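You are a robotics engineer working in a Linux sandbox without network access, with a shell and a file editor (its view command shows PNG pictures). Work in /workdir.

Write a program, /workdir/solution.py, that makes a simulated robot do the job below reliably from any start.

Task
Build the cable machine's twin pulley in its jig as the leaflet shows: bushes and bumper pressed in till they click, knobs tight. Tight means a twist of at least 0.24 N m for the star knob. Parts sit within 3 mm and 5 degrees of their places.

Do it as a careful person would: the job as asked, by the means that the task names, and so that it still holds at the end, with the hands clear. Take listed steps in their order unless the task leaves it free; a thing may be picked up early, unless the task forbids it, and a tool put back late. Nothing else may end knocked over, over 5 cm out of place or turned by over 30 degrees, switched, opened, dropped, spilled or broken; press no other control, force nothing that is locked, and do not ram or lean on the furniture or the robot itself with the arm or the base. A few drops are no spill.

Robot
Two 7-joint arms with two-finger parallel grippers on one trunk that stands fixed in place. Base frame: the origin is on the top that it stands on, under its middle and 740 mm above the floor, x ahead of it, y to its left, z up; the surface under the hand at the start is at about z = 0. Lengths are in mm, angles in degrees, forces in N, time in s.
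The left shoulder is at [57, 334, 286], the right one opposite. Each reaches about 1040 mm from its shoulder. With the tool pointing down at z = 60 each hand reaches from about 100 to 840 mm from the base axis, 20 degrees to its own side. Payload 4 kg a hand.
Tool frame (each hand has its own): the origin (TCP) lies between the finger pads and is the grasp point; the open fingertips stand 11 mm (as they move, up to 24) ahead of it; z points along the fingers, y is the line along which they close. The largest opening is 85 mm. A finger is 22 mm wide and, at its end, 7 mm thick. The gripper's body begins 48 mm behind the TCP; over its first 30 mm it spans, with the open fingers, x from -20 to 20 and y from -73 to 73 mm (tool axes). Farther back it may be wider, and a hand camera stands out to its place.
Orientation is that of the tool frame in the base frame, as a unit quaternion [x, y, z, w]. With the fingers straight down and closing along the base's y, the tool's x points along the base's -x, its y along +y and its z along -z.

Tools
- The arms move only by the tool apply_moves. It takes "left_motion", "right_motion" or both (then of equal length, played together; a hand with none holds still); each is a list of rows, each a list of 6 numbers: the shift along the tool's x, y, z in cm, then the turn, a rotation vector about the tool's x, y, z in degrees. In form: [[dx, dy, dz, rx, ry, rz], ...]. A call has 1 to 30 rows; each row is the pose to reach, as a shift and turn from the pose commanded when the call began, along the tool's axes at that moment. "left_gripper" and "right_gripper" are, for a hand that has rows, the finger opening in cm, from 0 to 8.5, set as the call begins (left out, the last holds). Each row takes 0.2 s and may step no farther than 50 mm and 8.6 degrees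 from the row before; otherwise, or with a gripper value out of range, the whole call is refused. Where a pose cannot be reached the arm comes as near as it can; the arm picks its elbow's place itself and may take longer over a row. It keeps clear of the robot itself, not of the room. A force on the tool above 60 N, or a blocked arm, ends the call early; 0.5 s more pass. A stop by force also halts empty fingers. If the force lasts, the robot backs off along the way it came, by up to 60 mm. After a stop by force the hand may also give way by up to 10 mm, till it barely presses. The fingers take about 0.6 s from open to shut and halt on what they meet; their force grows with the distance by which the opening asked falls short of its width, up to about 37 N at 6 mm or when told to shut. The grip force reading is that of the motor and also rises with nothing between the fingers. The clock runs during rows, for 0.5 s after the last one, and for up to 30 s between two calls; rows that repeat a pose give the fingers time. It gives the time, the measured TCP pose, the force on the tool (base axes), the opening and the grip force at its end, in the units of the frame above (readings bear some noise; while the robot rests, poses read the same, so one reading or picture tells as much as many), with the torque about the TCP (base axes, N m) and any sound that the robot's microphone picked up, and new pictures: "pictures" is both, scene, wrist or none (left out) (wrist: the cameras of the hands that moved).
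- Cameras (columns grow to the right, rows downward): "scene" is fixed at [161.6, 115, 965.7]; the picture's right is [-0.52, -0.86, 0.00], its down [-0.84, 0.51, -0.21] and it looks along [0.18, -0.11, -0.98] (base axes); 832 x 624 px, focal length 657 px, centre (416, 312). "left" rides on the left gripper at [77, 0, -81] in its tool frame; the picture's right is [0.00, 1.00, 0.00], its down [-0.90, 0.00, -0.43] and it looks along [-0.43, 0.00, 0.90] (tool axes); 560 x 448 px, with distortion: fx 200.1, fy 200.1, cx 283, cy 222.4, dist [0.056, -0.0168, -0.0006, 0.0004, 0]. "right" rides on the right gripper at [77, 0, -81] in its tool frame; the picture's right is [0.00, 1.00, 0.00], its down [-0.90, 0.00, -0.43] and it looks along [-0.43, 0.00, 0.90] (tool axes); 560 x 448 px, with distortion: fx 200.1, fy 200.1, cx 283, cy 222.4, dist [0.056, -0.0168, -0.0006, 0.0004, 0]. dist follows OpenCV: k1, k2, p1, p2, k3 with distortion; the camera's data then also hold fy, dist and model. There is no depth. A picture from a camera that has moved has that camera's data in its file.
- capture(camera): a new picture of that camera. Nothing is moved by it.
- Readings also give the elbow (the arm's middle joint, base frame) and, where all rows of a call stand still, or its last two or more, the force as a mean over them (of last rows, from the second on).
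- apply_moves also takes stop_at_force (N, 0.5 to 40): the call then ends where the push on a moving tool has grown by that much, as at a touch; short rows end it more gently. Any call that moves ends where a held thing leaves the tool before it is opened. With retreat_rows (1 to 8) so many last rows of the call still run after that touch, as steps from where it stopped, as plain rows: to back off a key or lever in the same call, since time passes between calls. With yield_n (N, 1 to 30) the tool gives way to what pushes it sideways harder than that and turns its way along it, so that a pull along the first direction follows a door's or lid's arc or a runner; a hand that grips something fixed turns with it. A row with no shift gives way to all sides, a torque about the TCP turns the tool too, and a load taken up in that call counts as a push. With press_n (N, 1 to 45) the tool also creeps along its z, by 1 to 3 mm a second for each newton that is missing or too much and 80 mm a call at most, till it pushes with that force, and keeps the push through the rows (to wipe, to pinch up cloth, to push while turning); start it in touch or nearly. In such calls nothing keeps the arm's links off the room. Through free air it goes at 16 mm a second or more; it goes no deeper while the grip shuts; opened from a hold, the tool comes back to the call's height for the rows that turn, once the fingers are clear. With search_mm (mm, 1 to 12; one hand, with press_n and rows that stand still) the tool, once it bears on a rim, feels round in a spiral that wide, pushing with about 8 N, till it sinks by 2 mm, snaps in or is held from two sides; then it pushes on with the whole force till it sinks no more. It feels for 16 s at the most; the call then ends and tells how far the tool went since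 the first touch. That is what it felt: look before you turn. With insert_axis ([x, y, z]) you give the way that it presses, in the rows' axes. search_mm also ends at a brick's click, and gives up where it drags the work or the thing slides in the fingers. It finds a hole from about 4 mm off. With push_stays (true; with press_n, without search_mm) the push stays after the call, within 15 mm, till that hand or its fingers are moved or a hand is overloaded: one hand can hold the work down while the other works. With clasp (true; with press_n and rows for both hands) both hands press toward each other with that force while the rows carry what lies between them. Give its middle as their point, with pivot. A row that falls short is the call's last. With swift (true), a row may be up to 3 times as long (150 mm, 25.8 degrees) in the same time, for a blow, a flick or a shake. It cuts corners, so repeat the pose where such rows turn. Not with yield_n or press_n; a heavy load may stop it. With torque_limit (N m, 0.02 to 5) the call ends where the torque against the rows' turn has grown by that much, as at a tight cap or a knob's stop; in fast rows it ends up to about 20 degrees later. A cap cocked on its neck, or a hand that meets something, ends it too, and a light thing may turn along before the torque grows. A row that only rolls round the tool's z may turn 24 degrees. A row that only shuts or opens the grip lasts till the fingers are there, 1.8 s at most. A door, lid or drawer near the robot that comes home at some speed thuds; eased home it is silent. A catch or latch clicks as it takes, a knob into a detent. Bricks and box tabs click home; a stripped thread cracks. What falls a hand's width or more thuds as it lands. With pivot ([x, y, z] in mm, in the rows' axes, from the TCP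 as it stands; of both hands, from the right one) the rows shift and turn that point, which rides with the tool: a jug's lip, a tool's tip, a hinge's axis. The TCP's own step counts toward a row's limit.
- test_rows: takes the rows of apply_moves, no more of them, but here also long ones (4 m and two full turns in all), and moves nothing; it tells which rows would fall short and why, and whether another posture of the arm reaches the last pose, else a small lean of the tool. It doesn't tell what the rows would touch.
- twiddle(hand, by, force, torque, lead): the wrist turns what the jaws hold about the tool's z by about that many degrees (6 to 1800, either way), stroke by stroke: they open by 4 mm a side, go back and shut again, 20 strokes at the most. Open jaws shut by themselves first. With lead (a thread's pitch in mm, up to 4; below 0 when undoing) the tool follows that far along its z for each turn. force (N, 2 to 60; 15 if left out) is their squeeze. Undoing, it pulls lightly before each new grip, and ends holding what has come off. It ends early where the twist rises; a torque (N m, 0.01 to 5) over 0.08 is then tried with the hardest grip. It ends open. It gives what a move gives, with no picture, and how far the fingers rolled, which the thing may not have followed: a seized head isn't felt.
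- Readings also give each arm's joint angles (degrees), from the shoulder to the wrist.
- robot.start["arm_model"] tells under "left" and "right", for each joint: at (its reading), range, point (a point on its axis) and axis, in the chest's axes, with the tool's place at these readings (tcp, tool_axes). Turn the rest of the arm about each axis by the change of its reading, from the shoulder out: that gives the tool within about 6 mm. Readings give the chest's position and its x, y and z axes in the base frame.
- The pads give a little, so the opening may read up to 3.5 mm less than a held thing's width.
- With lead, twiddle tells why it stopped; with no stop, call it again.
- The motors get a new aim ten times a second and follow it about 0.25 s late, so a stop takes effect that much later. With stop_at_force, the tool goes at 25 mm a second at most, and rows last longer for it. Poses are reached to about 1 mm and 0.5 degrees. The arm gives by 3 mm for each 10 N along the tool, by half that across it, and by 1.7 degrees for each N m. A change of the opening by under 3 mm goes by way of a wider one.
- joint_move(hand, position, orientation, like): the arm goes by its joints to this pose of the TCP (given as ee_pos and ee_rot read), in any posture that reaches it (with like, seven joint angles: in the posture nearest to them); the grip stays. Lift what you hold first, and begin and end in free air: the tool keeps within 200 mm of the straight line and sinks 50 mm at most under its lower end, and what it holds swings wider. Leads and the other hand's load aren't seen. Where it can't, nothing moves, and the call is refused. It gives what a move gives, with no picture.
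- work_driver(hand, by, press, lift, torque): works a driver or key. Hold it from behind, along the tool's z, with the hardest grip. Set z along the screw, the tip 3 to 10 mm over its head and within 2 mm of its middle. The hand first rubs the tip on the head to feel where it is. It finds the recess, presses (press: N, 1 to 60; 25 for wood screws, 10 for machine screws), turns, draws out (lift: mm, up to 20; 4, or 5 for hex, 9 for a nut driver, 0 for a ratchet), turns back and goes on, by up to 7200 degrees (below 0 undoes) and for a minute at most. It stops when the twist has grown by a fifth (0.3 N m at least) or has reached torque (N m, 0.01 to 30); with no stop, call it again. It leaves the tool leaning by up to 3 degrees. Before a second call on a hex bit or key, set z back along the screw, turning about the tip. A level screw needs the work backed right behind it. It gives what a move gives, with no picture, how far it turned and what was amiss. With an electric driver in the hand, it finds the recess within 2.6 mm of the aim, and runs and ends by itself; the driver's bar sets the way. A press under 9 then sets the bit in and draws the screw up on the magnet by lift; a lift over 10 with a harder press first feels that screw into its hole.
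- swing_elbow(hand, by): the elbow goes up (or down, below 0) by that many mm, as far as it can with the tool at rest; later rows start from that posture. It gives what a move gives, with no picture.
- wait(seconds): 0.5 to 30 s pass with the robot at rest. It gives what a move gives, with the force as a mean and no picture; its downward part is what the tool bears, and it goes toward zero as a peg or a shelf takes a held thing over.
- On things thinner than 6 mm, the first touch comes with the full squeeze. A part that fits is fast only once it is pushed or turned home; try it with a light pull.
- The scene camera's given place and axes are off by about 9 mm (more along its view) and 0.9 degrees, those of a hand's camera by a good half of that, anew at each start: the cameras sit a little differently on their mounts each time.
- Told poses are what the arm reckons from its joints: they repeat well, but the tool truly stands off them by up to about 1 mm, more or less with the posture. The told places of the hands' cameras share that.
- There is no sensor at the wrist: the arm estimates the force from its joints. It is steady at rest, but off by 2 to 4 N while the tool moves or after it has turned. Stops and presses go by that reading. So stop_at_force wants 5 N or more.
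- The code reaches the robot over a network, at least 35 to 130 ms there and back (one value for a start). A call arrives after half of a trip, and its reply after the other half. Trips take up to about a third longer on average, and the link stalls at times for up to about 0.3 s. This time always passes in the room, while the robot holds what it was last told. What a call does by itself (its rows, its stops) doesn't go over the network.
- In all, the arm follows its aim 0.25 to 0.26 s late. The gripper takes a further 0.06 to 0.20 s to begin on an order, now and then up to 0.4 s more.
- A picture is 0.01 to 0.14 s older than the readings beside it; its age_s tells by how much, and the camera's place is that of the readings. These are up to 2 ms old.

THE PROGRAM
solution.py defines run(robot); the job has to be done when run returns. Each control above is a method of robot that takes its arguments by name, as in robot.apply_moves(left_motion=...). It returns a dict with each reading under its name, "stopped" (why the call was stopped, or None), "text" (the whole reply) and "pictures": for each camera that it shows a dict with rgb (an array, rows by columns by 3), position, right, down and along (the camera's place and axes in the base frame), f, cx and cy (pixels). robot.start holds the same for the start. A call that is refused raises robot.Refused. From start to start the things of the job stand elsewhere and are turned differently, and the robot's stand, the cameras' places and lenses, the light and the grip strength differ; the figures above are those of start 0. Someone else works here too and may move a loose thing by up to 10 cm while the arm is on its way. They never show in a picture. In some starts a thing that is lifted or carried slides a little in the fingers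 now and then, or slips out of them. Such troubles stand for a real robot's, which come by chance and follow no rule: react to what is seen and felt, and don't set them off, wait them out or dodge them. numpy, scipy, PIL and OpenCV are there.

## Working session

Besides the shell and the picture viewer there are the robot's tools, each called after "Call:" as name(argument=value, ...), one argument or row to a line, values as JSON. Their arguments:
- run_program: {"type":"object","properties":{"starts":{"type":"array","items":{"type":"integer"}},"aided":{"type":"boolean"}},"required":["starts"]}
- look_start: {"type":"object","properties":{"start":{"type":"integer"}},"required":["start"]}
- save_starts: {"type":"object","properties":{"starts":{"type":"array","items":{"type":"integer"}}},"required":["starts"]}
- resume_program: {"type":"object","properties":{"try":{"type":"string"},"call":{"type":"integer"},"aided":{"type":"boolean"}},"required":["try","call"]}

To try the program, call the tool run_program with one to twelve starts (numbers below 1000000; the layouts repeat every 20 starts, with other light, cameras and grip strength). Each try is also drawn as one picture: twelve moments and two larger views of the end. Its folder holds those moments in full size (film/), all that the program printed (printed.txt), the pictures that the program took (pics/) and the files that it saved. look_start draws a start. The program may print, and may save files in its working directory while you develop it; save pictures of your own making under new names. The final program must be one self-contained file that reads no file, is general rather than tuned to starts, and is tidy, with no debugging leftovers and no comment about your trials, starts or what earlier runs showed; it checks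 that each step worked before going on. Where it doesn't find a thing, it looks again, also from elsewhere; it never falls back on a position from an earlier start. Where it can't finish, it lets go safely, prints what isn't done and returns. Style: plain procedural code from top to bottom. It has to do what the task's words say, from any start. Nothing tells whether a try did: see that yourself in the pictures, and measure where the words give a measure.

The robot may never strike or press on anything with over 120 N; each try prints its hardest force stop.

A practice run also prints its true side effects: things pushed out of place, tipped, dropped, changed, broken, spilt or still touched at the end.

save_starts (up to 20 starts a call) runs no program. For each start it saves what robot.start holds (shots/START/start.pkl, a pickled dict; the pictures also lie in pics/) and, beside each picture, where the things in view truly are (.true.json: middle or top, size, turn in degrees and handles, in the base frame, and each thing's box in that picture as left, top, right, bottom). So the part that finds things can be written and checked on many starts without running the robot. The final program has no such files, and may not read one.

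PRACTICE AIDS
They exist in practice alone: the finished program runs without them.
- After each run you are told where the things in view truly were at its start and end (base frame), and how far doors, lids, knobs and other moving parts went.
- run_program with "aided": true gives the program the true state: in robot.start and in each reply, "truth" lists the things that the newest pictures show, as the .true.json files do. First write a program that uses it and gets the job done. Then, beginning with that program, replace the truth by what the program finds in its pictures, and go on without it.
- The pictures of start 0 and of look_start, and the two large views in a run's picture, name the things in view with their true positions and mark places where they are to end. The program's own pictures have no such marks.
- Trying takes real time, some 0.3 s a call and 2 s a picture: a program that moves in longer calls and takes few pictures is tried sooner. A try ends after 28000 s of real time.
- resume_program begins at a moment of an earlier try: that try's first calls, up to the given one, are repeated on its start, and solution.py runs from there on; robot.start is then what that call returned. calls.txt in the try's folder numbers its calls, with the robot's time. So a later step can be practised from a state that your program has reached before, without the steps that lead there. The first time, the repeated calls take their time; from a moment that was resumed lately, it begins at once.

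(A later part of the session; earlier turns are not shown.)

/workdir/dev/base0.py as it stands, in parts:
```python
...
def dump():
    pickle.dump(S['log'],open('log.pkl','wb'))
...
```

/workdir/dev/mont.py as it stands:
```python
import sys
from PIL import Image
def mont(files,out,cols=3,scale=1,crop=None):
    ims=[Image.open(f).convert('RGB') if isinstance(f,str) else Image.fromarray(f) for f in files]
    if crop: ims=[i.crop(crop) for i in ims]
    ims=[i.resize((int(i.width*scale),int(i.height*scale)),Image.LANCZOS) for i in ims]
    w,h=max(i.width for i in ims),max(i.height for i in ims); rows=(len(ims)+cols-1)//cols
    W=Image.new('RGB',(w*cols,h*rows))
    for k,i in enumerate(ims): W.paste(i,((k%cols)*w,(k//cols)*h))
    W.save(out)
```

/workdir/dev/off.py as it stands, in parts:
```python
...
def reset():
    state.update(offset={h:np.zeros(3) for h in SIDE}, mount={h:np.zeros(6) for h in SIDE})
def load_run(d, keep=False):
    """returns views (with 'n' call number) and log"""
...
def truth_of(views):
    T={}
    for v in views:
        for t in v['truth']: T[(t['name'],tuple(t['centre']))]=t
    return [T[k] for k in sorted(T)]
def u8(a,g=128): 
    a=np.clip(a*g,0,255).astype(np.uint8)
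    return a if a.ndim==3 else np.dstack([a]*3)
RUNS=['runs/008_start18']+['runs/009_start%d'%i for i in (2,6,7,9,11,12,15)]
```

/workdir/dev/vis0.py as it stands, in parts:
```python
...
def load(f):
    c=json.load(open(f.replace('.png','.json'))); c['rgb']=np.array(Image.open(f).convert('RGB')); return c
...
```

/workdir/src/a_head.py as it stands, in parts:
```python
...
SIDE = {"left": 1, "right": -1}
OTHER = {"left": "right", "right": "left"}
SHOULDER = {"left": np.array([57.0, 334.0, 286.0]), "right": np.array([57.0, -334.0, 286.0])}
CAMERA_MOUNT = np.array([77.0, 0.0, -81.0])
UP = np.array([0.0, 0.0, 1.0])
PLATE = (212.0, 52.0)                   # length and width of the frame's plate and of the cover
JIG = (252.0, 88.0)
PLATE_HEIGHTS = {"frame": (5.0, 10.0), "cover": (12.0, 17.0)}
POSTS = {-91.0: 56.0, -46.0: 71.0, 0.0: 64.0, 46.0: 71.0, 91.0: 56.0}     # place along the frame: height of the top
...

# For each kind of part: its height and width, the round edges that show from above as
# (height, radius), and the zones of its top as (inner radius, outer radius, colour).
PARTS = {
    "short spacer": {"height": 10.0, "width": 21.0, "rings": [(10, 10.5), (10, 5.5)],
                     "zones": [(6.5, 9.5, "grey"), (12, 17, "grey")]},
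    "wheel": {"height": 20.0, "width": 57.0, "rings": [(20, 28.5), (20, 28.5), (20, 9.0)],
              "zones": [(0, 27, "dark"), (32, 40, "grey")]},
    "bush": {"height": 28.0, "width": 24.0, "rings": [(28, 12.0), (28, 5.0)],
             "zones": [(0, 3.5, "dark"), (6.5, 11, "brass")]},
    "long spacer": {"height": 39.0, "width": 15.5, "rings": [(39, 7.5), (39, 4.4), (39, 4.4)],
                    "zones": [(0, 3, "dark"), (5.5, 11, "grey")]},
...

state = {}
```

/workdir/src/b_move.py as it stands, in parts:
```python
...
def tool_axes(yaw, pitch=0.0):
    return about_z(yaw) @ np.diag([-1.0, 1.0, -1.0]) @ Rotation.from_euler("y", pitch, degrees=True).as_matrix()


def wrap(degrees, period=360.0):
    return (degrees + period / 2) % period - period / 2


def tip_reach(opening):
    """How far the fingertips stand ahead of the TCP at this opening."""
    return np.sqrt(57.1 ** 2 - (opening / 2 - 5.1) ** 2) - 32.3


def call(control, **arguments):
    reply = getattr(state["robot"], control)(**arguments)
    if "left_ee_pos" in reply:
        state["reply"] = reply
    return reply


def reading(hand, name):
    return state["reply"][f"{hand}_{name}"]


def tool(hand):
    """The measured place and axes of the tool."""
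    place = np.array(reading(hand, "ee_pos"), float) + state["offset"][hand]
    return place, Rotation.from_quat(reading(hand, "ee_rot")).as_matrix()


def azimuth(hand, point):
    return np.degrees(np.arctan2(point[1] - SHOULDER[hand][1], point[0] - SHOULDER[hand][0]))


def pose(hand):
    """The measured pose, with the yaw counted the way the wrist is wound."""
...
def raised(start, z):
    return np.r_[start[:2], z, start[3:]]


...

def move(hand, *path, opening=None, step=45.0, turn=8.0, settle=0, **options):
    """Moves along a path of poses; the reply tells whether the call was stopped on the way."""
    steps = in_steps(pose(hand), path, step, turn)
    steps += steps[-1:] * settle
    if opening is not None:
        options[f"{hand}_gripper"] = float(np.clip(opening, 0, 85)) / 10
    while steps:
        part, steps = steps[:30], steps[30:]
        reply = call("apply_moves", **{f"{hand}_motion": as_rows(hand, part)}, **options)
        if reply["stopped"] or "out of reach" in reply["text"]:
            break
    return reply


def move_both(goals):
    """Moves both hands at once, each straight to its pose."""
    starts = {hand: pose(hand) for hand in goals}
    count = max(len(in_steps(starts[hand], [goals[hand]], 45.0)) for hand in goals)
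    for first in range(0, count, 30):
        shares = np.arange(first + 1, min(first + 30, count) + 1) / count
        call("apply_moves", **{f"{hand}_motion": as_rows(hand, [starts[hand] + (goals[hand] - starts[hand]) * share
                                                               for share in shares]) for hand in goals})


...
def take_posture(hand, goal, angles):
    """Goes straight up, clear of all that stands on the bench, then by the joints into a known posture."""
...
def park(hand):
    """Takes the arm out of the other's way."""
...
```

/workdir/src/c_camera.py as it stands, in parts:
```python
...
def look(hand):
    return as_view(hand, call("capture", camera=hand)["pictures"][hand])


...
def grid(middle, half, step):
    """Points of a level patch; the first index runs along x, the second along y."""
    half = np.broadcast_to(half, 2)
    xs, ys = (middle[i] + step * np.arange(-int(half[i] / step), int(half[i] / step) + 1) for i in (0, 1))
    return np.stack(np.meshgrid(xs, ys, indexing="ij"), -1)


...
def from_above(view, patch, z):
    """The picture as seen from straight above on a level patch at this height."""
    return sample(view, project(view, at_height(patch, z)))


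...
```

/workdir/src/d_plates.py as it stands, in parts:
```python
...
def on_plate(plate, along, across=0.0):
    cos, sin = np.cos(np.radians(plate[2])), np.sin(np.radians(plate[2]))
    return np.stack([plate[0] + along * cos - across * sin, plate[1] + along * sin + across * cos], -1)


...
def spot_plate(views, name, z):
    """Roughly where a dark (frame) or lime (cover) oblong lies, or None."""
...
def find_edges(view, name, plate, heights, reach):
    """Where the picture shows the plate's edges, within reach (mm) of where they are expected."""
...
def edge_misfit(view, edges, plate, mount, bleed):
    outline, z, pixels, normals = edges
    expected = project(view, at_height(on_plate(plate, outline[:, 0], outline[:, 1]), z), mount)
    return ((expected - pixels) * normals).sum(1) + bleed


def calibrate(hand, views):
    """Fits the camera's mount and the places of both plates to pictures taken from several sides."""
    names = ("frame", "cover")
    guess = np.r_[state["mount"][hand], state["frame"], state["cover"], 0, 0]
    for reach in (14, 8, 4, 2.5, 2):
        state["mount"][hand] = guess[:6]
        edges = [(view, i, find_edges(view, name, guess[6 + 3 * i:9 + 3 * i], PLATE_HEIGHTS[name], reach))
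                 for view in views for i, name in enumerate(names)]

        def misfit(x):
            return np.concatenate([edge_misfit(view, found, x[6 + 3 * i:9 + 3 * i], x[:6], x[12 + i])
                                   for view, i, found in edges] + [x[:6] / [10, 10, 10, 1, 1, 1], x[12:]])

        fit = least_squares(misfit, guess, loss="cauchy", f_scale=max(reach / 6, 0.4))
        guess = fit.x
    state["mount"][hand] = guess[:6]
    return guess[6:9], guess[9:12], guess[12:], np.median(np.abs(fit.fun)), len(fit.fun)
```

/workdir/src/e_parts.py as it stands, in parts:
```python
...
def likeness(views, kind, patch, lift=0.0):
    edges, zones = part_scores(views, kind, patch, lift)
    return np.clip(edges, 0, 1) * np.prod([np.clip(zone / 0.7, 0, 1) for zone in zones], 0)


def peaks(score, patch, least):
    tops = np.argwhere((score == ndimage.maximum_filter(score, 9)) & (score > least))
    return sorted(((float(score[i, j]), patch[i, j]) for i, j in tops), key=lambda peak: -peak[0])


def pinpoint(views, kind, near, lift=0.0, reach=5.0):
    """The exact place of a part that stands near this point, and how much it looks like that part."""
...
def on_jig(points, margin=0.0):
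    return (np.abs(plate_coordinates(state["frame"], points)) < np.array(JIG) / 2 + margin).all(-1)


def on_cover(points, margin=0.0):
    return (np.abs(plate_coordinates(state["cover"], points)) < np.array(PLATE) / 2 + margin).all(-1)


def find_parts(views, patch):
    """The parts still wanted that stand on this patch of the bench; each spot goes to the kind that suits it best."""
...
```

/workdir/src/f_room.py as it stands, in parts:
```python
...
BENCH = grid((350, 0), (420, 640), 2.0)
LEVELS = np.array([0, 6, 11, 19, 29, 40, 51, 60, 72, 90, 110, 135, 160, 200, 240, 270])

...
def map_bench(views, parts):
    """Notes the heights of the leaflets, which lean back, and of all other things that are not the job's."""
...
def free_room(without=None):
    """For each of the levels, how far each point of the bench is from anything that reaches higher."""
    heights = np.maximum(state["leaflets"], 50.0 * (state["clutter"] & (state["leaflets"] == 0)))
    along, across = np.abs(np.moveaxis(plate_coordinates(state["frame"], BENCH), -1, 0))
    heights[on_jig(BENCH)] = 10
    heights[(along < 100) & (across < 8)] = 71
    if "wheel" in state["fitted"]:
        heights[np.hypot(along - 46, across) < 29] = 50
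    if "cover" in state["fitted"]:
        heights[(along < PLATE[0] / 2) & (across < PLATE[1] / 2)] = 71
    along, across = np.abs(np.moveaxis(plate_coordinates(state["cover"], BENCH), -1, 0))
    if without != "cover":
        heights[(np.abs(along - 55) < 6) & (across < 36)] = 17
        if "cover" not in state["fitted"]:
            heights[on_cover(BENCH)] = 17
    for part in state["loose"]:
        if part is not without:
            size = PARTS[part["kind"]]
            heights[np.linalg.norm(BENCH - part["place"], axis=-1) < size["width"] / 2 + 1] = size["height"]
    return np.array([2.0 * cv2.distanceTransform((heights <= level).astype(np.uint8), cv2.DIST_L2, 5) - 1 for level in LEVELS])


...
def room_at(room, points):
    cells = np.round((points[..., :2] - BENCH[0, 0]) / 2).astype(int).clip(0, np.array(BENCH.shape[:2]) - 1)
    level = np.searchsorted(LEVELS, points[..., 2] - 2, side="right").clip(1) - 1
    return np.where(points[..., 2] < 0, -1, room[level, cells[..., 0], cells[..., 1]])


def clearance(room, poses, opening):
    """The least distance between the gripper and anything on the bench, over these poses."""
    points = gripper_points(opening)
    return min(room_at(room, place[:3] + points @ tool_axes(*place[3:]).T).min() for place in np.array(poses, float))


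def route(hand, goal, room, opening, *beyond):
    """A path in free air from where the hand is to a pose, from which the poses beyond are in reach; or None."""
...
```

View /workdir/v/a.png

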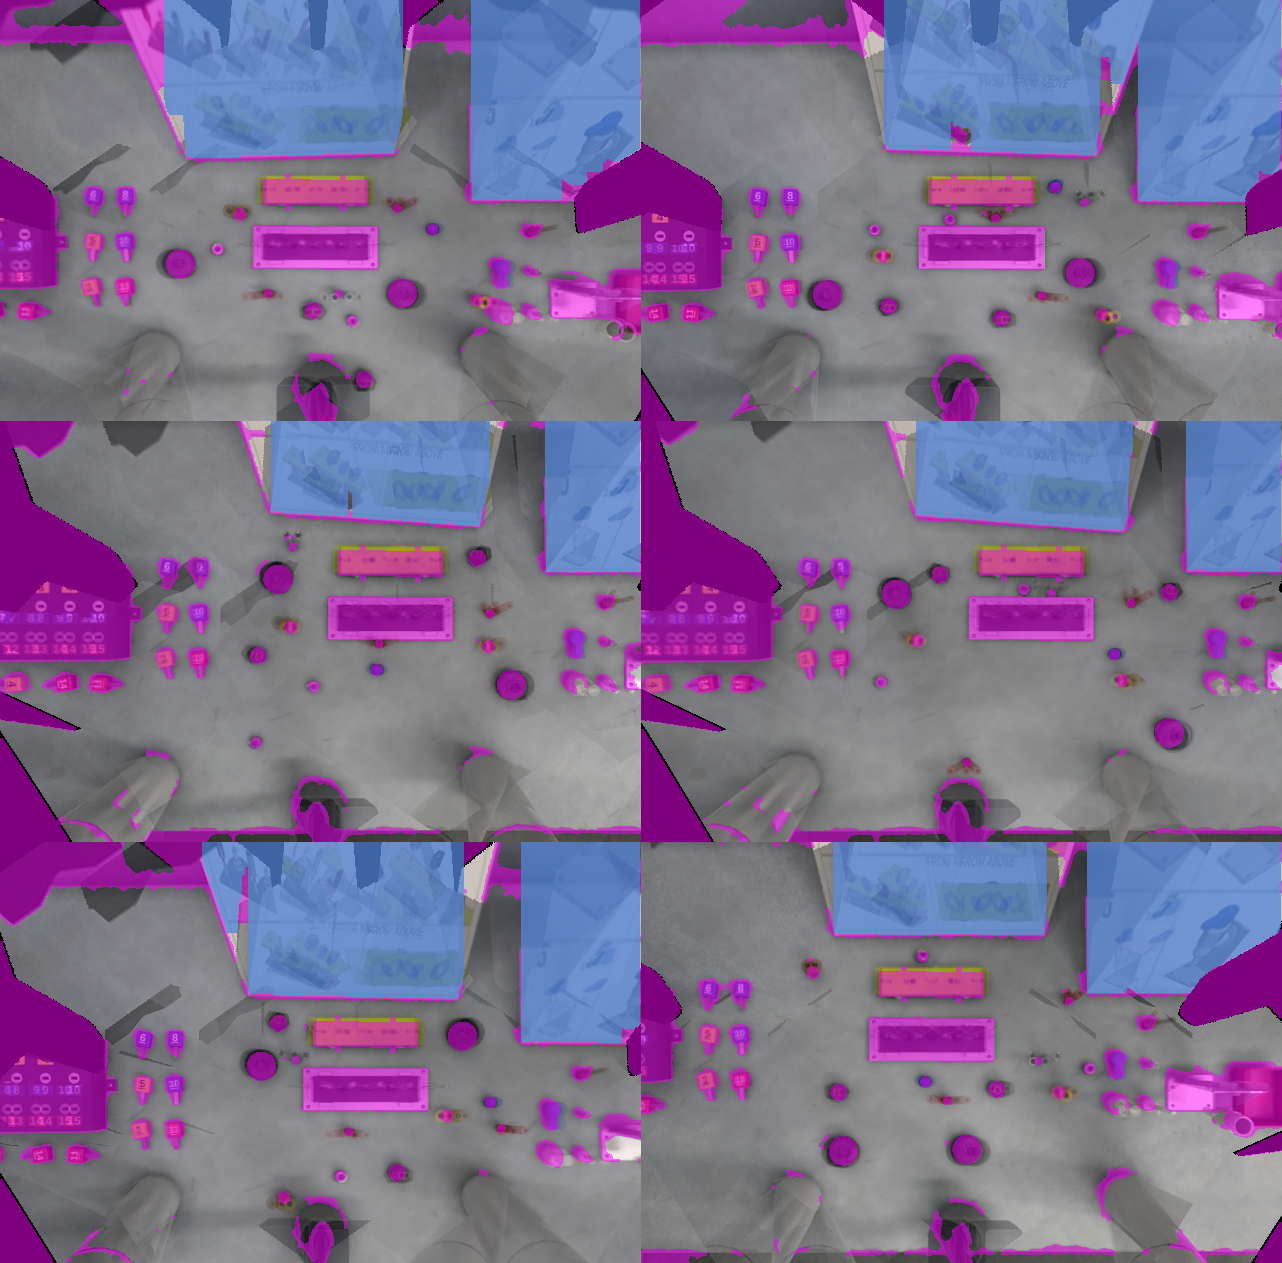

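View /workdir/v/b.png

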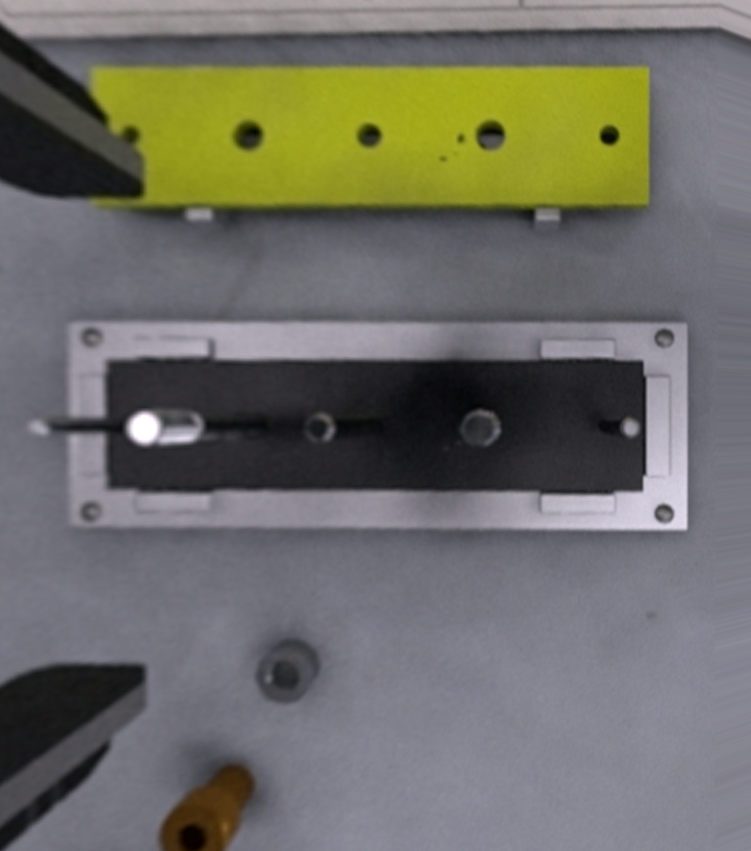

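```bash
cd /workdir && ls runs/009_start7/film; cat > /tmp/t.py <<'EOF'
exec(open('dev/off.py').read())
V,log=load_run('runs/009_start7'); W,_=load_run('runs/008_start18')
print([(t['name'],t['centre']) for t in truth_of(V)+truth_of(W) if np.hypot(*t['centre'][:2])<150])
fs=sorted(glob.glob('runs/009_start7/film/*'))
mont([fs[1],V[12]['rgb'],V[2]['rgb'],W[3]['rgb']],'v/a.png',2)
EOF
python3 /tmp/t.py
```

```text
00_0s.png
01_5s.png
02_26s.png
03_33s.png
04_45s.png
05_53s.png
06_66s.png
07_74s.png
08_88s.png
09_94s.png
10_105s.png
11_107s.png
[('cable guard', [89.0, -10.0, 20.0]), ('short spacer', [128.0, -63.0, 5.0]), ('star knob', [11.0, -87.0, 9.0]), ('star knob', [149.0, 15.0, 9.0])]
```

View /workdir/v/a.png

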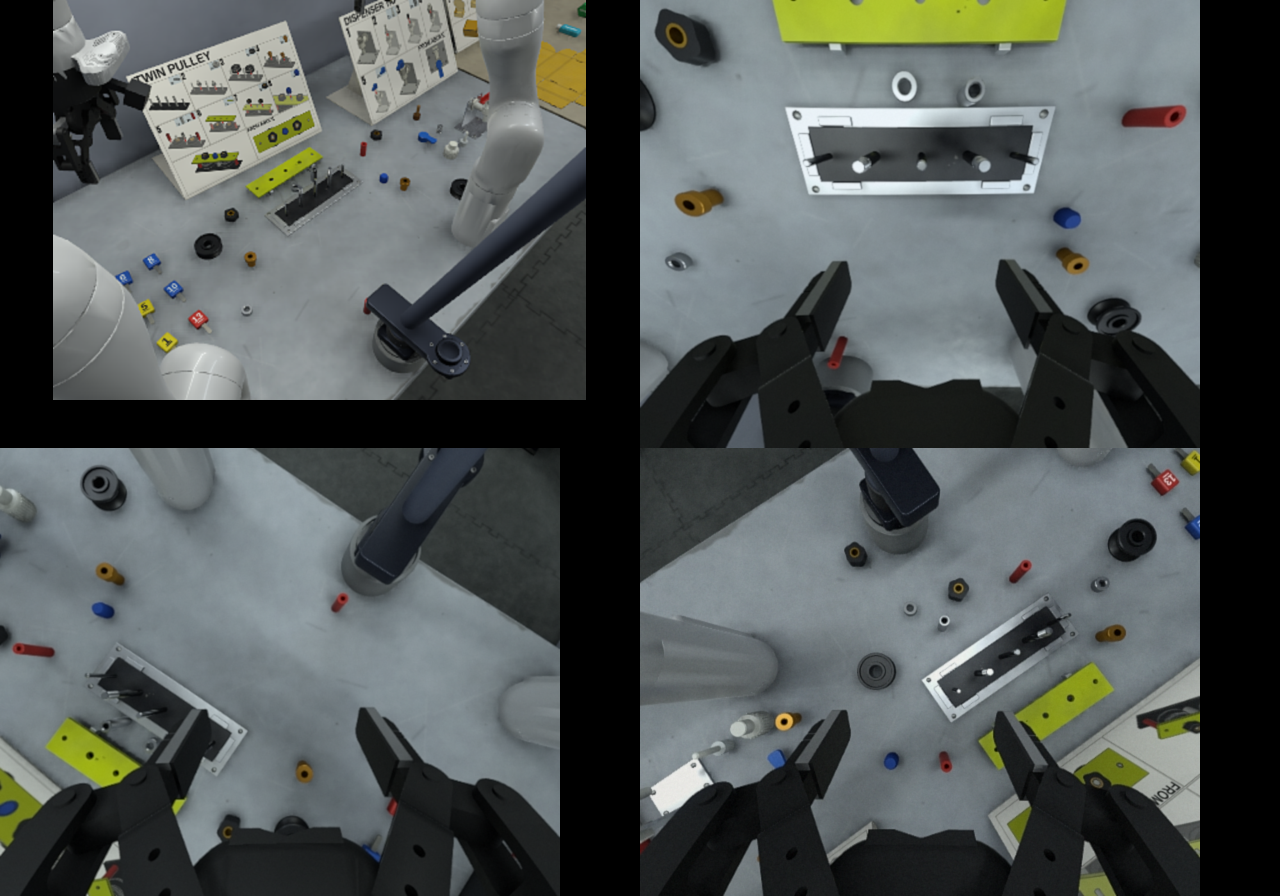

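```bash
cd /workdir && cat > /tmp/t.py <<'EOF'
exec(open('dev/off.py').read())
M=pickle.load(open('dev/mounts.pkl','rb'))
ims=[]
for r in (RUNS[3],RUNS[0]):
    V,log=load_run(r); state['mount']=M[r]
    for z in (0,50,110,130,150,170):
        P=grid((10,0),105,1.0); cs=[from_above(v,P,z)[0] for v in V[2:4]]
        im=u8(np.dstack([cs[0].mean(-1),cs[1].mean(-1),cs[1].mean(-1)])**0.6,170)[::-1,::-1].copy()
        for k in (-100,-50,0,50,100): cv2.line(im,(0,115-k),(8,115-k),(255,255,0)); cv2.line(im,(105-k,0),(105-k,8),(255,255,0))
        ims.append(im)
mont(ims,'v/a.png',6)
log=pickle.load(open('runs/009_start7/log.pkl','rb'))
for n,k,r,p in log:
    if n=='apply_moves' and r['left_ee_pos'][0]<120: print(r['text'][:200],r['left_ee_pos'],r['left_ee_rot'],r['left_ft_force'])
EOF
python3 /tmp/t.py
```

```text
/tmp/t.py:8: RuntimeWarning: invalid value encountered in power
  im=u8(np.dstack([cs[0].mean(-1),cs[1].mean(-1),cs[1].mean(-1)])**0.6,170)[::-1,::-1].copy()
<string>:32: RuntimeWarning: invalid value encountered in cast
```

View /workdir/v/a.png

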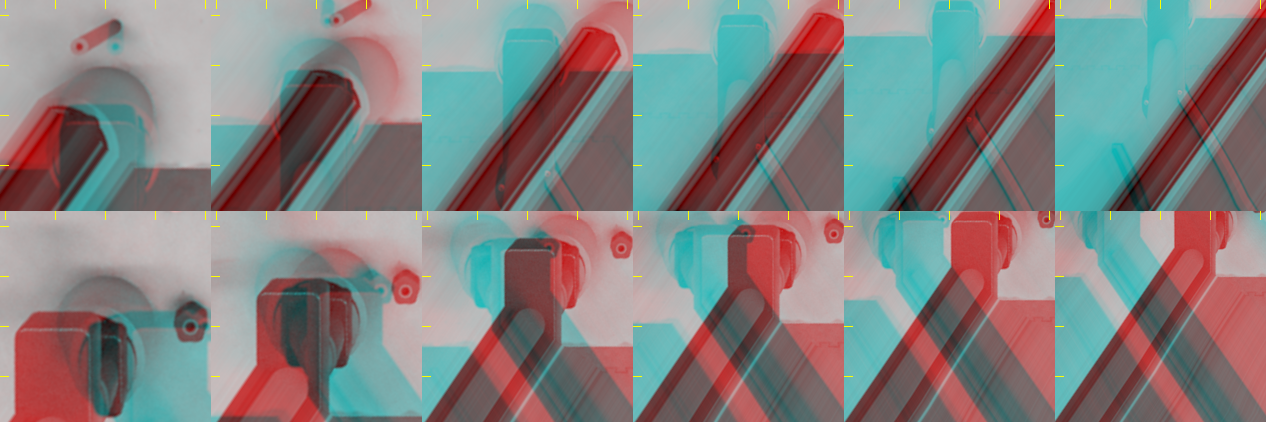

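```bash
cd /workdir && python3 - <<'EOF'
s=open('src/a_head.py').read()
s=s.replace("JIG = (252.0, 88.0)","JIG = (248.0, 84.0)")
s=s.replace('''# For each kind of part: its height and width, the round edges that show from above as
# (height, radius), and the zones of its top as (inner radius, outer radius, colour).''','''# For each kind of part: its height and width, how high on it the fingertips grip, how high its foot
# sits when fitted, the round edges that show from above as (height, radius), and the zones of its
# top as (inner radius, outer radius, colour).''')
for k,g,seat in (("short spacer",2,10),("wheel",4,20),("bush",20,21),("long spacer",20,10),("guard",20,10),("knob",6,54),("bumper",4,54)):
    import re
    s=re.sub(r'("%s": \{"height": [\d.]+, "width": [\d.]+,) "rings": ([^\n]*)\n( +)'%k, lambda m:'%s "grip": %.1f, "seat": %.1f,\n%s"rings": %s\n%s'%(m.group(1),g,seat,m.group(3),m.group(2),m.group(3)),s)
s=s.replace('''
state = {}''','''COVER = {"height": 5.0, "width": PLATE[1], "grip": -5.0, "seat": 49.0}

# The leaflet's order: which part goes on the post at which place along the frame.
STEPS = [("short spacer", -46.0), ("short spacer", 46.0), ("wheel", -46.0), ("wheel", 46.0),
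         ("bush", -46.0), ("bush", 46.0), ("long spacer", 0.0), ("guard", -91.0), ("guard", 91.0),
         ("cover", 0.0), ("knob", -46.0), ("knob", 46.0), ("bumper", 0.0)]
KNOB_TORQUE = 0.35
KNOB_PITCH = 1.5

state = {}''')
open('src/a_head.py','w').write(s)

s=open('src/f_room.py').read()
s=s.replace("np.abs(along - 55) < 6) & (across < 36)","np.abs(along - 66) < 6) & (across < 33)")
s=s.replace('''    for part in state["loose"]:
        if part is not without:''','''    from_mast = np.linalg.norm(BENCH, axis=-1)
    heights[(from_mast < 50) | (BENCH[..., 0] < 88) & (np.abs(BENCH[..., 1]) < 28)] = 115
    heights[from_mast < 28] = 1000
    for part in state["loose"]:
        if part is not without:''')
s=s.replace("200, 240, 270])","200, 240, 270])").replace("2.0 * cv2.distanceTransform((heights <= level).astype(np.uint8), cv2.DIST_L2, 5) - 1 for","2.0 * cv2.distanceTransform((heights <= level).astype(np.uint8), cv2.DIST_L2, 5) - 1\n                     for")
open('src/f_room.py','w').write(s)

s=open('src/d_plates.py').read()
s=s.replace('''    return guess[6:9], guess[9:12], guess[12:], np.median(np.abs(fit.fun)), len(fit.fun)
''','''    state["bleed"][hand] = dict(zip(names, guess[12:]))
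    state["frame"], state["cover"] = guess[6:9], guess[9:12]
    return len(fit.fun) > 400 and np.median(np.abs(fit.fun)) < 0.6


def fit_plate(view, name, guess, heights, reaches=(6, 3, 2)):
    """The exact place of a plate that lies near the guess, or None where its edges don't show there."""
    bleed = state["bleed"][view["hand"]][name]
    for reach in reaches:
        edges = find_edges(view, name, guess, heights, reach)
        if len(edges[0]) < 25:
            return None
        fit = least_squares(lambda plate: edge_misfit(view, edges, plate, None, bleed), guess,
                            loss="cauchy", f_scale=max(reach / 6, 0.4))
        guess = fit.x
    return guess if np.median(np.abs(fit.fun)) < 0.8 else None
''')
open('src/d_plates.py','w').write(s)

s=open('src/b_move.py').read()
s=s.replace('''def move_both(goals):''','''def settle(hand, goal):
    """Takes out what is left over after a long move."""
    for _ in range(3):
        error = np.abs(pose(hand) - goal)
        if error[:2].max() < 0.2 and error[2] < 0.6 and error[3:].max() < 0.2:
            break
        move(hand, goal, rest=1)


def move_both(goals):''').replace("settle=0,","rest=0,").replace("steps[-1:] * settle","steps[-1:] * rest")
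open('src/b_move.py','w').write(s)
EOF
cat > src/g_survey.py <<'EOF'


# ---------------------------------------------------------------- looking over the bench

def use(hand):
    """Parks the other arm and brings this one over the jig, in its working posture."""
    side, (x, y, _) = SIDE[hand], state["frame"]
    if state["working"] != hand:
        park(OTHER[hand])
        take_posture(hand, np.array([330, side * 60, 330, side * 90, 0]), [-2, 20, -65, 90, 19, 82, 26])
        state["working"] = hand
    elif pose(hand)[2] < 190:
        move(hand, raised(pose(hand), 190))


def stand_ready():
    """Both hands high over the bench, each on its own side."""
    for hand in sorted(SIDE, key=lambda name: name != state["working"]):
        take_posture(hand, np.array([360, SIDE[hand] * 220, 365, SIDE[hand] * 45, 0]), [-40, 14, -75, 93, 15, 86, 95])
    state["working"] = None


def find_jig():
    """Finds the frame and the cover from high up."""
    views = []
    for x, y, pitch in ((340, 170, 15), (300, 300, 25), (440, 170, 0)):
        move_both({hand: np.array([x, SIDE[hand] * y, 365, SIDE[hand] * 35, pitch]) for hand in SIDE})
        for hand in SIDE:
            views.append(look(hand))
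            state["offset"][hand] += views[-1]["tool_place"] - tool(hand)[0]
        state["frame"], state["cover"] = spot_plate(views, "frame", 10), spot_plate(views, "cover", 15)
        if state["frame"] is not None and state["cover"] is not None:
            return
    raise RuntimeError("the frame or the cover is not to be seen")


def bench_views():
    """Eight pictures that between them show the bench from several sides."""
    x, y, _ = state["frame"]
    views = []
    for ahead, aside, pitch in ((260, 140, 28), (x + 30, 140, 0), (x + 30, 330, 0), (260, 330, 28)):
        move_both({hand: np.array([ahead, y + SIDE[hand] * aside, 220, SIDE[hand] * 35, pitch]) for hand in SIDE})
        views += [look(hand) for hand in SIDE]
    return views


def take_stock(views):
    """Notes where the wanted parts stand, and what else is on the bench."""
    state["loose"] = find_parts(views, grid((300, state["frame"][1]), (330, 460), 1.5))
    map_bench(views, state["loose"])


def survey():
    stand_ready()
    take_stock(bench_views())


def calibrate_cameras(views):
    """Each hand looks at the frame and the cover from three sides."""
    for hand, side in SIDE.items():
        use(hand)
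        x, y, _ = state["frame"]
        close = []
        for goal in ([x + 30, y, 140, side * 10, 0], [x - 50, y, 140, side * 180, 0], [x, y + side * 20, 130, side * 90, 0]):
            move(hand, goal, rest=2)
            close.append(look(hand))
        if not calibrate(hand, [view for view in views if view["hand"] == hand] + close):
            raise RuntimeError(f"the {hand} camera's pictures don't fit the frame and the cover")
        heading = wrap(state["frame"][2] - 90, 180) + 90
        exact = fit_plate(close[-1], "frame", np.r_[state["frame"][:2], heading], PLATE_HEIGHTS["frame"], (2, 2))
        state["frame"][2] = heading
        state["frame_for"][hand] = state["frame"].copy() if exact is None else exact
        log('calib', hand, state["mount"][hand], state["frame"], exact, state["cover"], state["offset"][hand])
EOF
cat > src/h_handle.py <<'EOF'


# ---------------------------------------------------------------- picking up and putting down
# What a hand holds is noted with "foot", the middle of the thing's underside in the tool's frame.

def from_shoulder(hand, point):
    return np.linalg.norm(np.asarray(point)[:2] - SHOULDER[hand][:2])


def hands_for(*points):
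    """The hands that may reach these points with the fingers straight down, the better one first."""
    def strain(hand):
        return max(abs(from_shoulder(hand, point) - 460) for point in points)
    return sorted((hand for hand in SIDE if all(235 < from_shoulder(hand, point) < 720 for point in points)),
                  key=lambda hand: strain(hand) - 60 * (hand == state["working"]))


def yaws_at(hand, point):
    """The yaws at which the wrist is well within its range there."""
    return azimuth(hand, point) + SIDE[hand] * np.arange(30.0, 295.0, 8.0)


def working_yaw(hand, plate):
    """The yaw at which the fingers close across a plate."""
    return SIDE[hand] * 90 + wrap(plate[2] - 90, 180)


def grasp_pose(part, yaw, pitch):
    """Where the tool is when it holds a standing part; leaning fingers hold it near their lower corner."""
    size = PARTS[part["kind"]]
    aside = -6.0 * np.clip(pitch / 20, -1, 1)
    height = max(size["grip"], 2 + (11 - abs(aside)) * abs(np.sin(np.radians(pitch))))
    return np.r_[np.r_[part["place"], height] - tool_axes(yaw, pitch) @ [aside, 0, tip_reach(size["width"])], yaw, pitch]


def in_sight(room, tool_pose, point):
    """Whether nothing stands between the camera and this point."""
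    eye = tool_pose[:3] + tool_axes(*tool_pose[3:]) @ CAMERA_MOUNT
    return room_at(room, point + np.linspace(0.02, 1, 40)[:, None] * (eye - point) + 2 * UP).min() > 6


def plan_grasp(part, target):
    """A hand, a grasp, an opening and a path to it: straight down if that can be, else leaning."""
    size, room = PARTS[part["kind"]], free_room(part)
    nearest = sorted(SIDE, key=lambda hand: from_shoulder(hand, part["place"]))
    trials = [(hand, [0]) for hand in hands_for(part["place"], target) or hands_for(part["place"])]
    trials += [(hand, pitches) for hand in nearest for pitches in ([15, -15, 28, -25], [42, 55])]
    for hand, pitches in trials:
        options = []
        for pitch in pitches:
            for yaw in yaws_at(hand, part["place"]):
                goal = grasp_pose(part, yaw, pitch)
                wrist = goal[:3] - 280 * tool_axes(yaw, pitch)[:, 2]
                for opening in (size["width"] + 16, size["width"] + 8):
                    gap = clearance(room, [goal], opening)
                    if gap > 2 and 235 < from_shoulder(hand, wrist) < 720:
                        seen = in_sight(room, goal + [0, 0, 70, 0, 0], np.r_[part["place"], size["height"]])
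                        merit = min(gap, 14) + opening / 3 + 20 * seen - abs(yaw - SIDE[hand] * 90) / 30 - abs(pitch) / 8
                        options.append((merit + bool(pitch) * min(from_shoulder(hand, wrist), 340) / 12, goal, opening))
        tried = []
        for _, goal, opening in sorted(options, key=lambda option: -option[0]):
            if len(tried) < 5 and all(np.abs(goal - other)[3:].max() > 12 for other in tried):
                tried.append(goal)
                use(hand)
                path = route(hand, raised(goal, 150), room, opening, goal)
                if path:
                    return hand, goal, opening, path
    return None


def close_on(hand, width):
    """Shuts the fingers; true if they then hold something of about this width."""
    move(hand, pose(hand), opening=0, rest=1)
    return width - 5 < reading(hand, "opening") < width + 3


def let_go(hand, opening, z=150.0):
    move(hand, pose(hand), opening=opening, rest=1)
    move(hand, raised(pose(hand), max(z, pose(hand)[2])))
    state["held"] = None


def holding(hand):
    return reading(hand, "opening") > PARTS.get(state["held"]["kind"], COVER)["width"] - 5


def look_for(view, part):
    """Corrects a part's place from a close look; where it has gone from there, looks for it round about."""
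    place, score = pinpoint([view], part["kind"], part["place"])
    log('look', part["kind"], part["place"], place, score)
    if score > 0.33:
        part["place"] = place
        return True
    patch = grid(part["place"], 150, 1.0)
    others = [other["place"] for other in state["loose"] if other is not part]
    spots = [place for _, place in peaks(likeness([view], part["kind"], patch), patch, 0.4)
             if not on_jig(place) and not on_cover(place, -6) and all(np.linalg.norm(place - other) > 10 for other in others)]
    log('moved', spots)
    if spots:
        part["place"] = spots[0]
    else:
        state["loose"] = [other for other in state["loose"] if other is not part]
    return False


def pick_up(part, target):
    """Grasps and lifts a standing part; true if it is then in the hand."""
    size, plan = PARTS[part["kind"]], plan_grasp(part, target)
    if plan is None:
        raise RuntimeError(f"no way to reach the {part['kind']}")
    hand, goal, opening, path = plan
    log('plan', hand, goal, opening, len(path))
    move(hand, *path, goal + [0, 0, 70, 0, 0], opening=opening, rest=2)
    if not look_for(look(hand), part):
        return False
    goal = grasp_pose(part, *goal[3:])
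    above = goal + [0, 0, size["height"] - size["grip"] + 8, 0, 0]
    move(hand, above, rest=1)
    settle(hand, above)
    if move(hand, goal, step=5, stop_at_force=8)["stopped"] or not close_on(hand, size["width"]):
        log('grasp failed', state["reply"]["text"][:300])
        let_go(hand, opening)
        return False
    view = look(hand)
    place, axes = tool(hand)
    foot = axes.T @ (np.r_[part["place"], 0] - place) * [1, 0, 1]
    state["held"] = {"kind": part["kind"], "hand": hand, "foot": foot, "pitch": goal[4], "view": view}
    log('closed', reading(hand, "opening"), pose(hand), foot, pinpoint([view], part["kind"], part["place"]), truth(part["kind"], place))
    state["loose"] = [other for other in state["loose"] if other is not part]
    move(hand, raised(pose(hand), goal[2] + 90), step=25)
    return still_held()


def still_held():
    if state["held"] and not holding(state["held"]["hand"]):
        log('LOST', state["held"]["kind"], pose(state["held"]["hand"]), state["reply"]["text"][:200])
        state["held"] = None
    return state["held"] is not None


def holding_at(point, z, yaw):
    """The pose at which the held thing stands upright with its foot at this point and height."""
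    held = state["held"]
    return np.r_[np.r_[point[:2], z] - tool_axes(yaw, held["pitch"]) @ held["foot"], yaw, held["pitch"]]


def put_down():
    """Stands the held part on a free spot within easy reach."""
    held, room = state["held"], free_room()
    hand, opening = held["hand"], PARTS[held["kind"]]["width"] + 12
    spots = BENCH[::8, ::8].reshape(-1, 2)
    merit = np.minimum(room[0, ::8, ::8].ravel(), 70) - np.linalg.norm(spots - pose(hand)[:2], axis=1) / 12
    easy = (np.abs(np.linalg.norm(spots - SHOULDER[hand][:2], axis=1) - 400) < 110) & (spots[:, 0] > 170)
    easy &= (spots[:, 0] < state["frame"][0] + 40) & (np.abs(spots[:, 1] - state["frame"][1]) < 330)
    for spot in spots[np.argsort(-(merit - 1000 * ~easy))[:40:3]]:
        goals = [holding_at(spot, 0, yaw) for yaw in yaws_at(hand, spot)[::3]]
        goals = [goal for goal in goals if clearance(room, [goal], opening) > 6]
        for goal in sorted(goals, key=lambda goal: abs(goal[3] - pose(hand)[3]))[:3]:
            path = route(hand, goal + [0, 0, 90, 0, 0], room, opening, goal)
            if path:
                move(hand, *path, goal + [0, 0, 12, 0, 0], step=30)
                if still_held():
                    settle(hand, goal + [0, 0, 12, 0, 0])
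                    move(hand, goal - [0, 0, 1, 0, 0], step=3, stop_at_force=5)
                    state["loose"].append({"kind": held["kind"], "place": spot})
                    let_go(hand, opening)
                return
    raise RuntimeError(f"no free spot for the {held['kind']}")


def fetch(kind, target):
    """Ends with such a part upright in a hand that points straight down and reaches the target."""
    for _ in range(10):
        parts = [part for part in state["loose"] if part["kind"] == kind]
        if not parts:
            survey()
            parts = [part for part in state["loose"] if part["kind"] == kind]
            if not parts:
                raise RuntimeError(f"no {kind} is to be seen")
        part = min(parts, key=lambda part: np.linalg.norm(part["place"] - target))
        if pick_up(part, target):
            if state["held"]["pitch"] == 0 and state["held"]["hand"] in hands_for(target):
                return
            put_down()
    raise RuntimeError(f"the {kind} can't be picked up")


def fetch_cover():
    """Grasps the cover across its middle and lifts it."""
    for _ in range(4):
        hand, room = hands_for(state["cover"], state["frame"])[0], free_room("cover")
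        use(hand)
        yaw, opening = working_yaw(hand, state["cover"]), COVER["width"] + 10
        underside = PLATE_HEIGHTS["cover"][0]
        z = underside + COVER["grip"] + tip_reach(COVER["width"])
        path = route(hand, np.r_[state["cover"][:2], 130, yaw, 0], room, opening)
        move(hand, *path, opening=opening, rest=2)
        cover = fit_plate(look(hand), "cover", state["cover"], PLATE_HEIGHTS["cover"], (12, 6, 3, 2))
        log('cover', state["cover"], cover)
        if cover is None:
            survey()
            continue
        state["cover"] = cover
        goal = np.r_[cover[:2], z, working_yaw(hand, cover), 0]
        log('clearance', clearance(room, [goal], opening))
        move(hand, goal + [0, 0, 18, 0, 0], rest=1)
        settle(hand, goal + [0, 0, 18, 0, 0])
        if move(hand, goal, step=5, stop_at_force=8)["stopped"] or not close_on(hand, COVER["width"]):
            let_go(hand, opening)
            continue
        view = look(hand)
        place, axes = tool(hand)
        foot = axes.T @ (np.r_[cover[:2], underside] - place) * [1, 0, 1]
        state["held"] = {"kind": "cover", "hand": hand, "foot": foot, "pitch": 0, "view": view}
        log('closed', reading(hand, "opening"), pose(hand), foot, fit_plate(view, "cover", cover, PLATE_HEIGHTS["cover"], (3, 2)))
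        move(hand, raised(pose(hand), z + 80), step=20)
        if still_held():
            return
    raise RuntimeError("the cover can't be picked up")
EOF
cat > src/i_fit.py <<'EOF'


# ---------------------------------------------------------------- fitting the parts

def foot_height():
    place, axes = tool(state["held"]["hand"])
    return (place + axes @ state["held"]["foot"])[2]


def lower_to(z):
    """Lowers the held thing until its foot is at this height or it meets something."""
    hand = state["held"]["hand"]
    goal = state["held"]["aim"]
    reply = move(hand, raised(goal, pose(hand)[2] + z - foot_height()), step=4, stop_at_force=6)
    log('  lower', round(foot_height(), 1), reply["stopped"], "snap" in reply["text"], reading(hand, "ft_force"), reading(hand, "opening"))
    return reply


def feel_for_hole():
    hand = state["held"]["hand"]
    before = pose(hand)
    reply = call("apply_moves", **{f"{hand}_motion": [[0] * 6] * 2}, press_n=8, search_mm=4)
    state["held"]["aim"] = np.r_[pose(hand)[:2], state["held"]["aim"][2:]]
    log('  search', round(foot_height(), 1), reply["stopped"], "snap" in reply["text"], pose(hand) - before, reading(hand, "opening"))
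    return reply


def press_on(hand, point, opening, top, force):
    """Presses with the fingertips on a part's top; gives the height that it then has, and whether it clicked."""
    yaw = working_yaw(hand, state["frame_for"][hand])
    above = np.r_[point, top + tip_reach(opening) + 14, yaw, 0]
    move(hand, raised(above, max(above[2], pose(hand)[2])), above, opening=opening, rest=2)
    settle(hand, above)
    heard = move(hand, above - [0, 0, 16, 0, 0], step=3, stop_at_force=force)["text"]
    height = pose(hand)[2] - tip_reach(opening)
    log('  press', round(height, 1), top, heard[:150], reading(hand, "ft_force"))
    move(hand, raised(pose(hand), above[2]))
    return height, "snap" in heard


def tighten(hand):
    """Screws the knob in the fingers down until it takes the torque."""
    for _ in range(8):
        reply = call("twiddle", hand=hand, by=1080, force=15, torque=KNOB_TORQUE, lead=KNOB_PITCH)
        log('  twiddle', round(foot_height(), 1), reply["text"][:330], reading(hand, "ft_torque"))
        if reply["stopped"]:
            return "torque" in reply["stopped"]
    return False


def fit(kind, along):
    """Puts the held thing on its post; true if it then sits as it should."""
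    held, size = state["held"], PARTS.get(kind, COVER)
    hand = held["hand"]
    frame = state["frame_for"][hand]
    post, yaw = on_plate(frame, along), working_yaw(hand, frame)
    top = max(POSTS.values()) if kind == "cover" else POSTS[along]
    path = route(hand, holding_at(post, 90, yaw), free_room(), size["width"], holding_at(post, size["seat"], yaw))
    if path is None:
        put_down()
        return False
    move(hand, *path, holding_at(post, top + 8, yaw), step=35, rest=1)
    if not still_held():
        return False
    view = look(hand)
    log('hover', reading(hand, "opening"), pose(hand), truth(kind, tool(hand)[0]))
    held["aim"] = holding_at(post, top + 8, yaw)
    settle(hand, held["aim"])
    rest = 64.0 if kind == "knob" else size["seat"]
    clicked = "snap" in lower_to(rest - 2)["text"]
    for _ in range(2):
        if clicked or foot_height() < rest + 1.5 or not still_held():
            break
        clicked = "snap" in feel_for_hole()["text"]
        if not clicked and foot_height() > rest + 1.5:
            clicked = "snap" in lower_to(rest - 2)["text"]
    if kind == "knob":
        done = tighten(hand)
        let_go(hand, size["width"] + 14)
        return done
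    let_go(hand, size["width"] + 10, pose(hand)[2] + size["height"] - size["grip"] + 14)
    if kind in ("bush", "bumper") and not clicked:
        press_on(hand, post, 13 if kind == "bush" else 0, size["seat"] + size["height"], 38)
    move(hand, raised(pose(hand), 150))
    look(hand)
    log('after', truth(kind, post))
    return True


def run(robot):
    state.update(robot=robot, reply=robot.start, working=None, held=None, loose=[], fitted=[], bleed={}, frame_for={},
                 offset={hand: np.zeros(3) for hand in SIDE}, mount={hand: np.zeros(6) for hand in SIDE},
                 wanted=[kind for kind, _ in STEPS])
    try:
        stand_ready()
        find_jig()
        views = bench_views()
        calibrate_cameras(views)
        take_stock(views)
        log('stock', [(p["kind"], p["place"].round().tolist(), round(p["score"], 2)) for p in state["loose"]])
        for kind, along in STEPS:
            log('====', kind, along, state["reply"]["time_s"])
            for _ in range(4):
                if kind == "cover":
                    fetch_cover()
                else:
                    fetch(kind, on_plate(state["frame"], along))
                if fit(kind, along):
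                    break
            else:
                raise RuntimeError(f"the {kind} won't go on")
            state["wanted"].remove(kind)
            state["fitted"].append(kind)
    except RuntimeError as trouble:
        print(f"Stopped: {trouble}. Not done: {', '.join(state['wanted'])}.")
EOF
cat > dev/rec.py <<'EOF'

# ---- development wrapper
import pickle as _pk, traceback as _tb
_LOG = []
_TRUTH = []
_NAME = {'short spacer':'short spacer','wheel':'pulley wheel','bush':'brass bush','guard':'cable guard','long spacer':'long spacer','knob':'star knob','bumper':'rubber bumper','cover':'cover plate'}
def log(*a):
    open('log.txt', 'a').write('[%d] ' % (len(_LOG) - 1) + ' '.join(str(round(x, 2) if isinstance(x, float) else x) for x in a).replace('\n', ' | ') + '\n')
def truth(kind, near):
    T = [t for t in _TRUTH if t['name'] == _NAME[kind]]
    if not T: return None
    t = min(T, key=lambda t: np.hypot(t['centre'][0] - near[0], t['centre'][1] - near[1]))
    return t['centre'], t['foot_top_z'], t['tilt'], t['yaw']
class _Rec:
    def __init__(s, r): s.r = r; s.start = r.start; s.Refused = r.Refused
    def __getattr__(s, n):
        f = getattr(s.r, n)
        def g(**k):
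            r = f(**k)
            if r.get('pictures') and 'truth' in r: _TRUTH[:] = r['truth']
            _LOG.append((n, k, {a: b for a, b in r.items() if a != 'pictures'}, {c: {a: b for a, b in p.items() if a != 'rgb'} for c, p in r.get('pictures', {}).items()}))
            if 'heard' in r.get('text', '') : log('   HEARD', r['text'][r['text'].index('heard'):][:60].split('\n')[0])
            if 'out of reach' in r.get('text', '') and n != 'test_rows': log('   OUT OF REACH', n, r['text'][:200])
            if r.get('stopped') and n == 'apply_moves' and 'stop_at_force' not in k and 'press_n' not in k: log('   STOPPED', r['stopped'])
            return r
        return g
_run = run
def run(robot):
    np.set_printoptions(suppress=True, linewidth=200, precision=1)
    _LOG.append(('start', {}, {a: b for a, b in robot.start.items() if a != 'pictures'}, {}))
    try: _run(_Rec(robot))
    except Exception: print(_tb.format_exc())
    finally:
        _pk.dump(_LOG, open('log.pkl', 'wb'))
        _pk.dump({k: v for k, v in state.items() if k not in ('robot', 'reply', 'held')}, open('state.pkl', 'wb'))
EOF
sed -i 's/state.update(offset=/state.update(bleed={},offset=/' dev/off.py
echo "def log(*a): print(*a)" >> dev/off.py
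cat > build.sh <<'EOF'
#!/bin/sh
cd /workdir && cat src/*.py dev/rec.py > solution.py && python3 -m py_compile solution.py
EOF
chmod +x build.sh; ./build.sh
```

```text
(no output)
```

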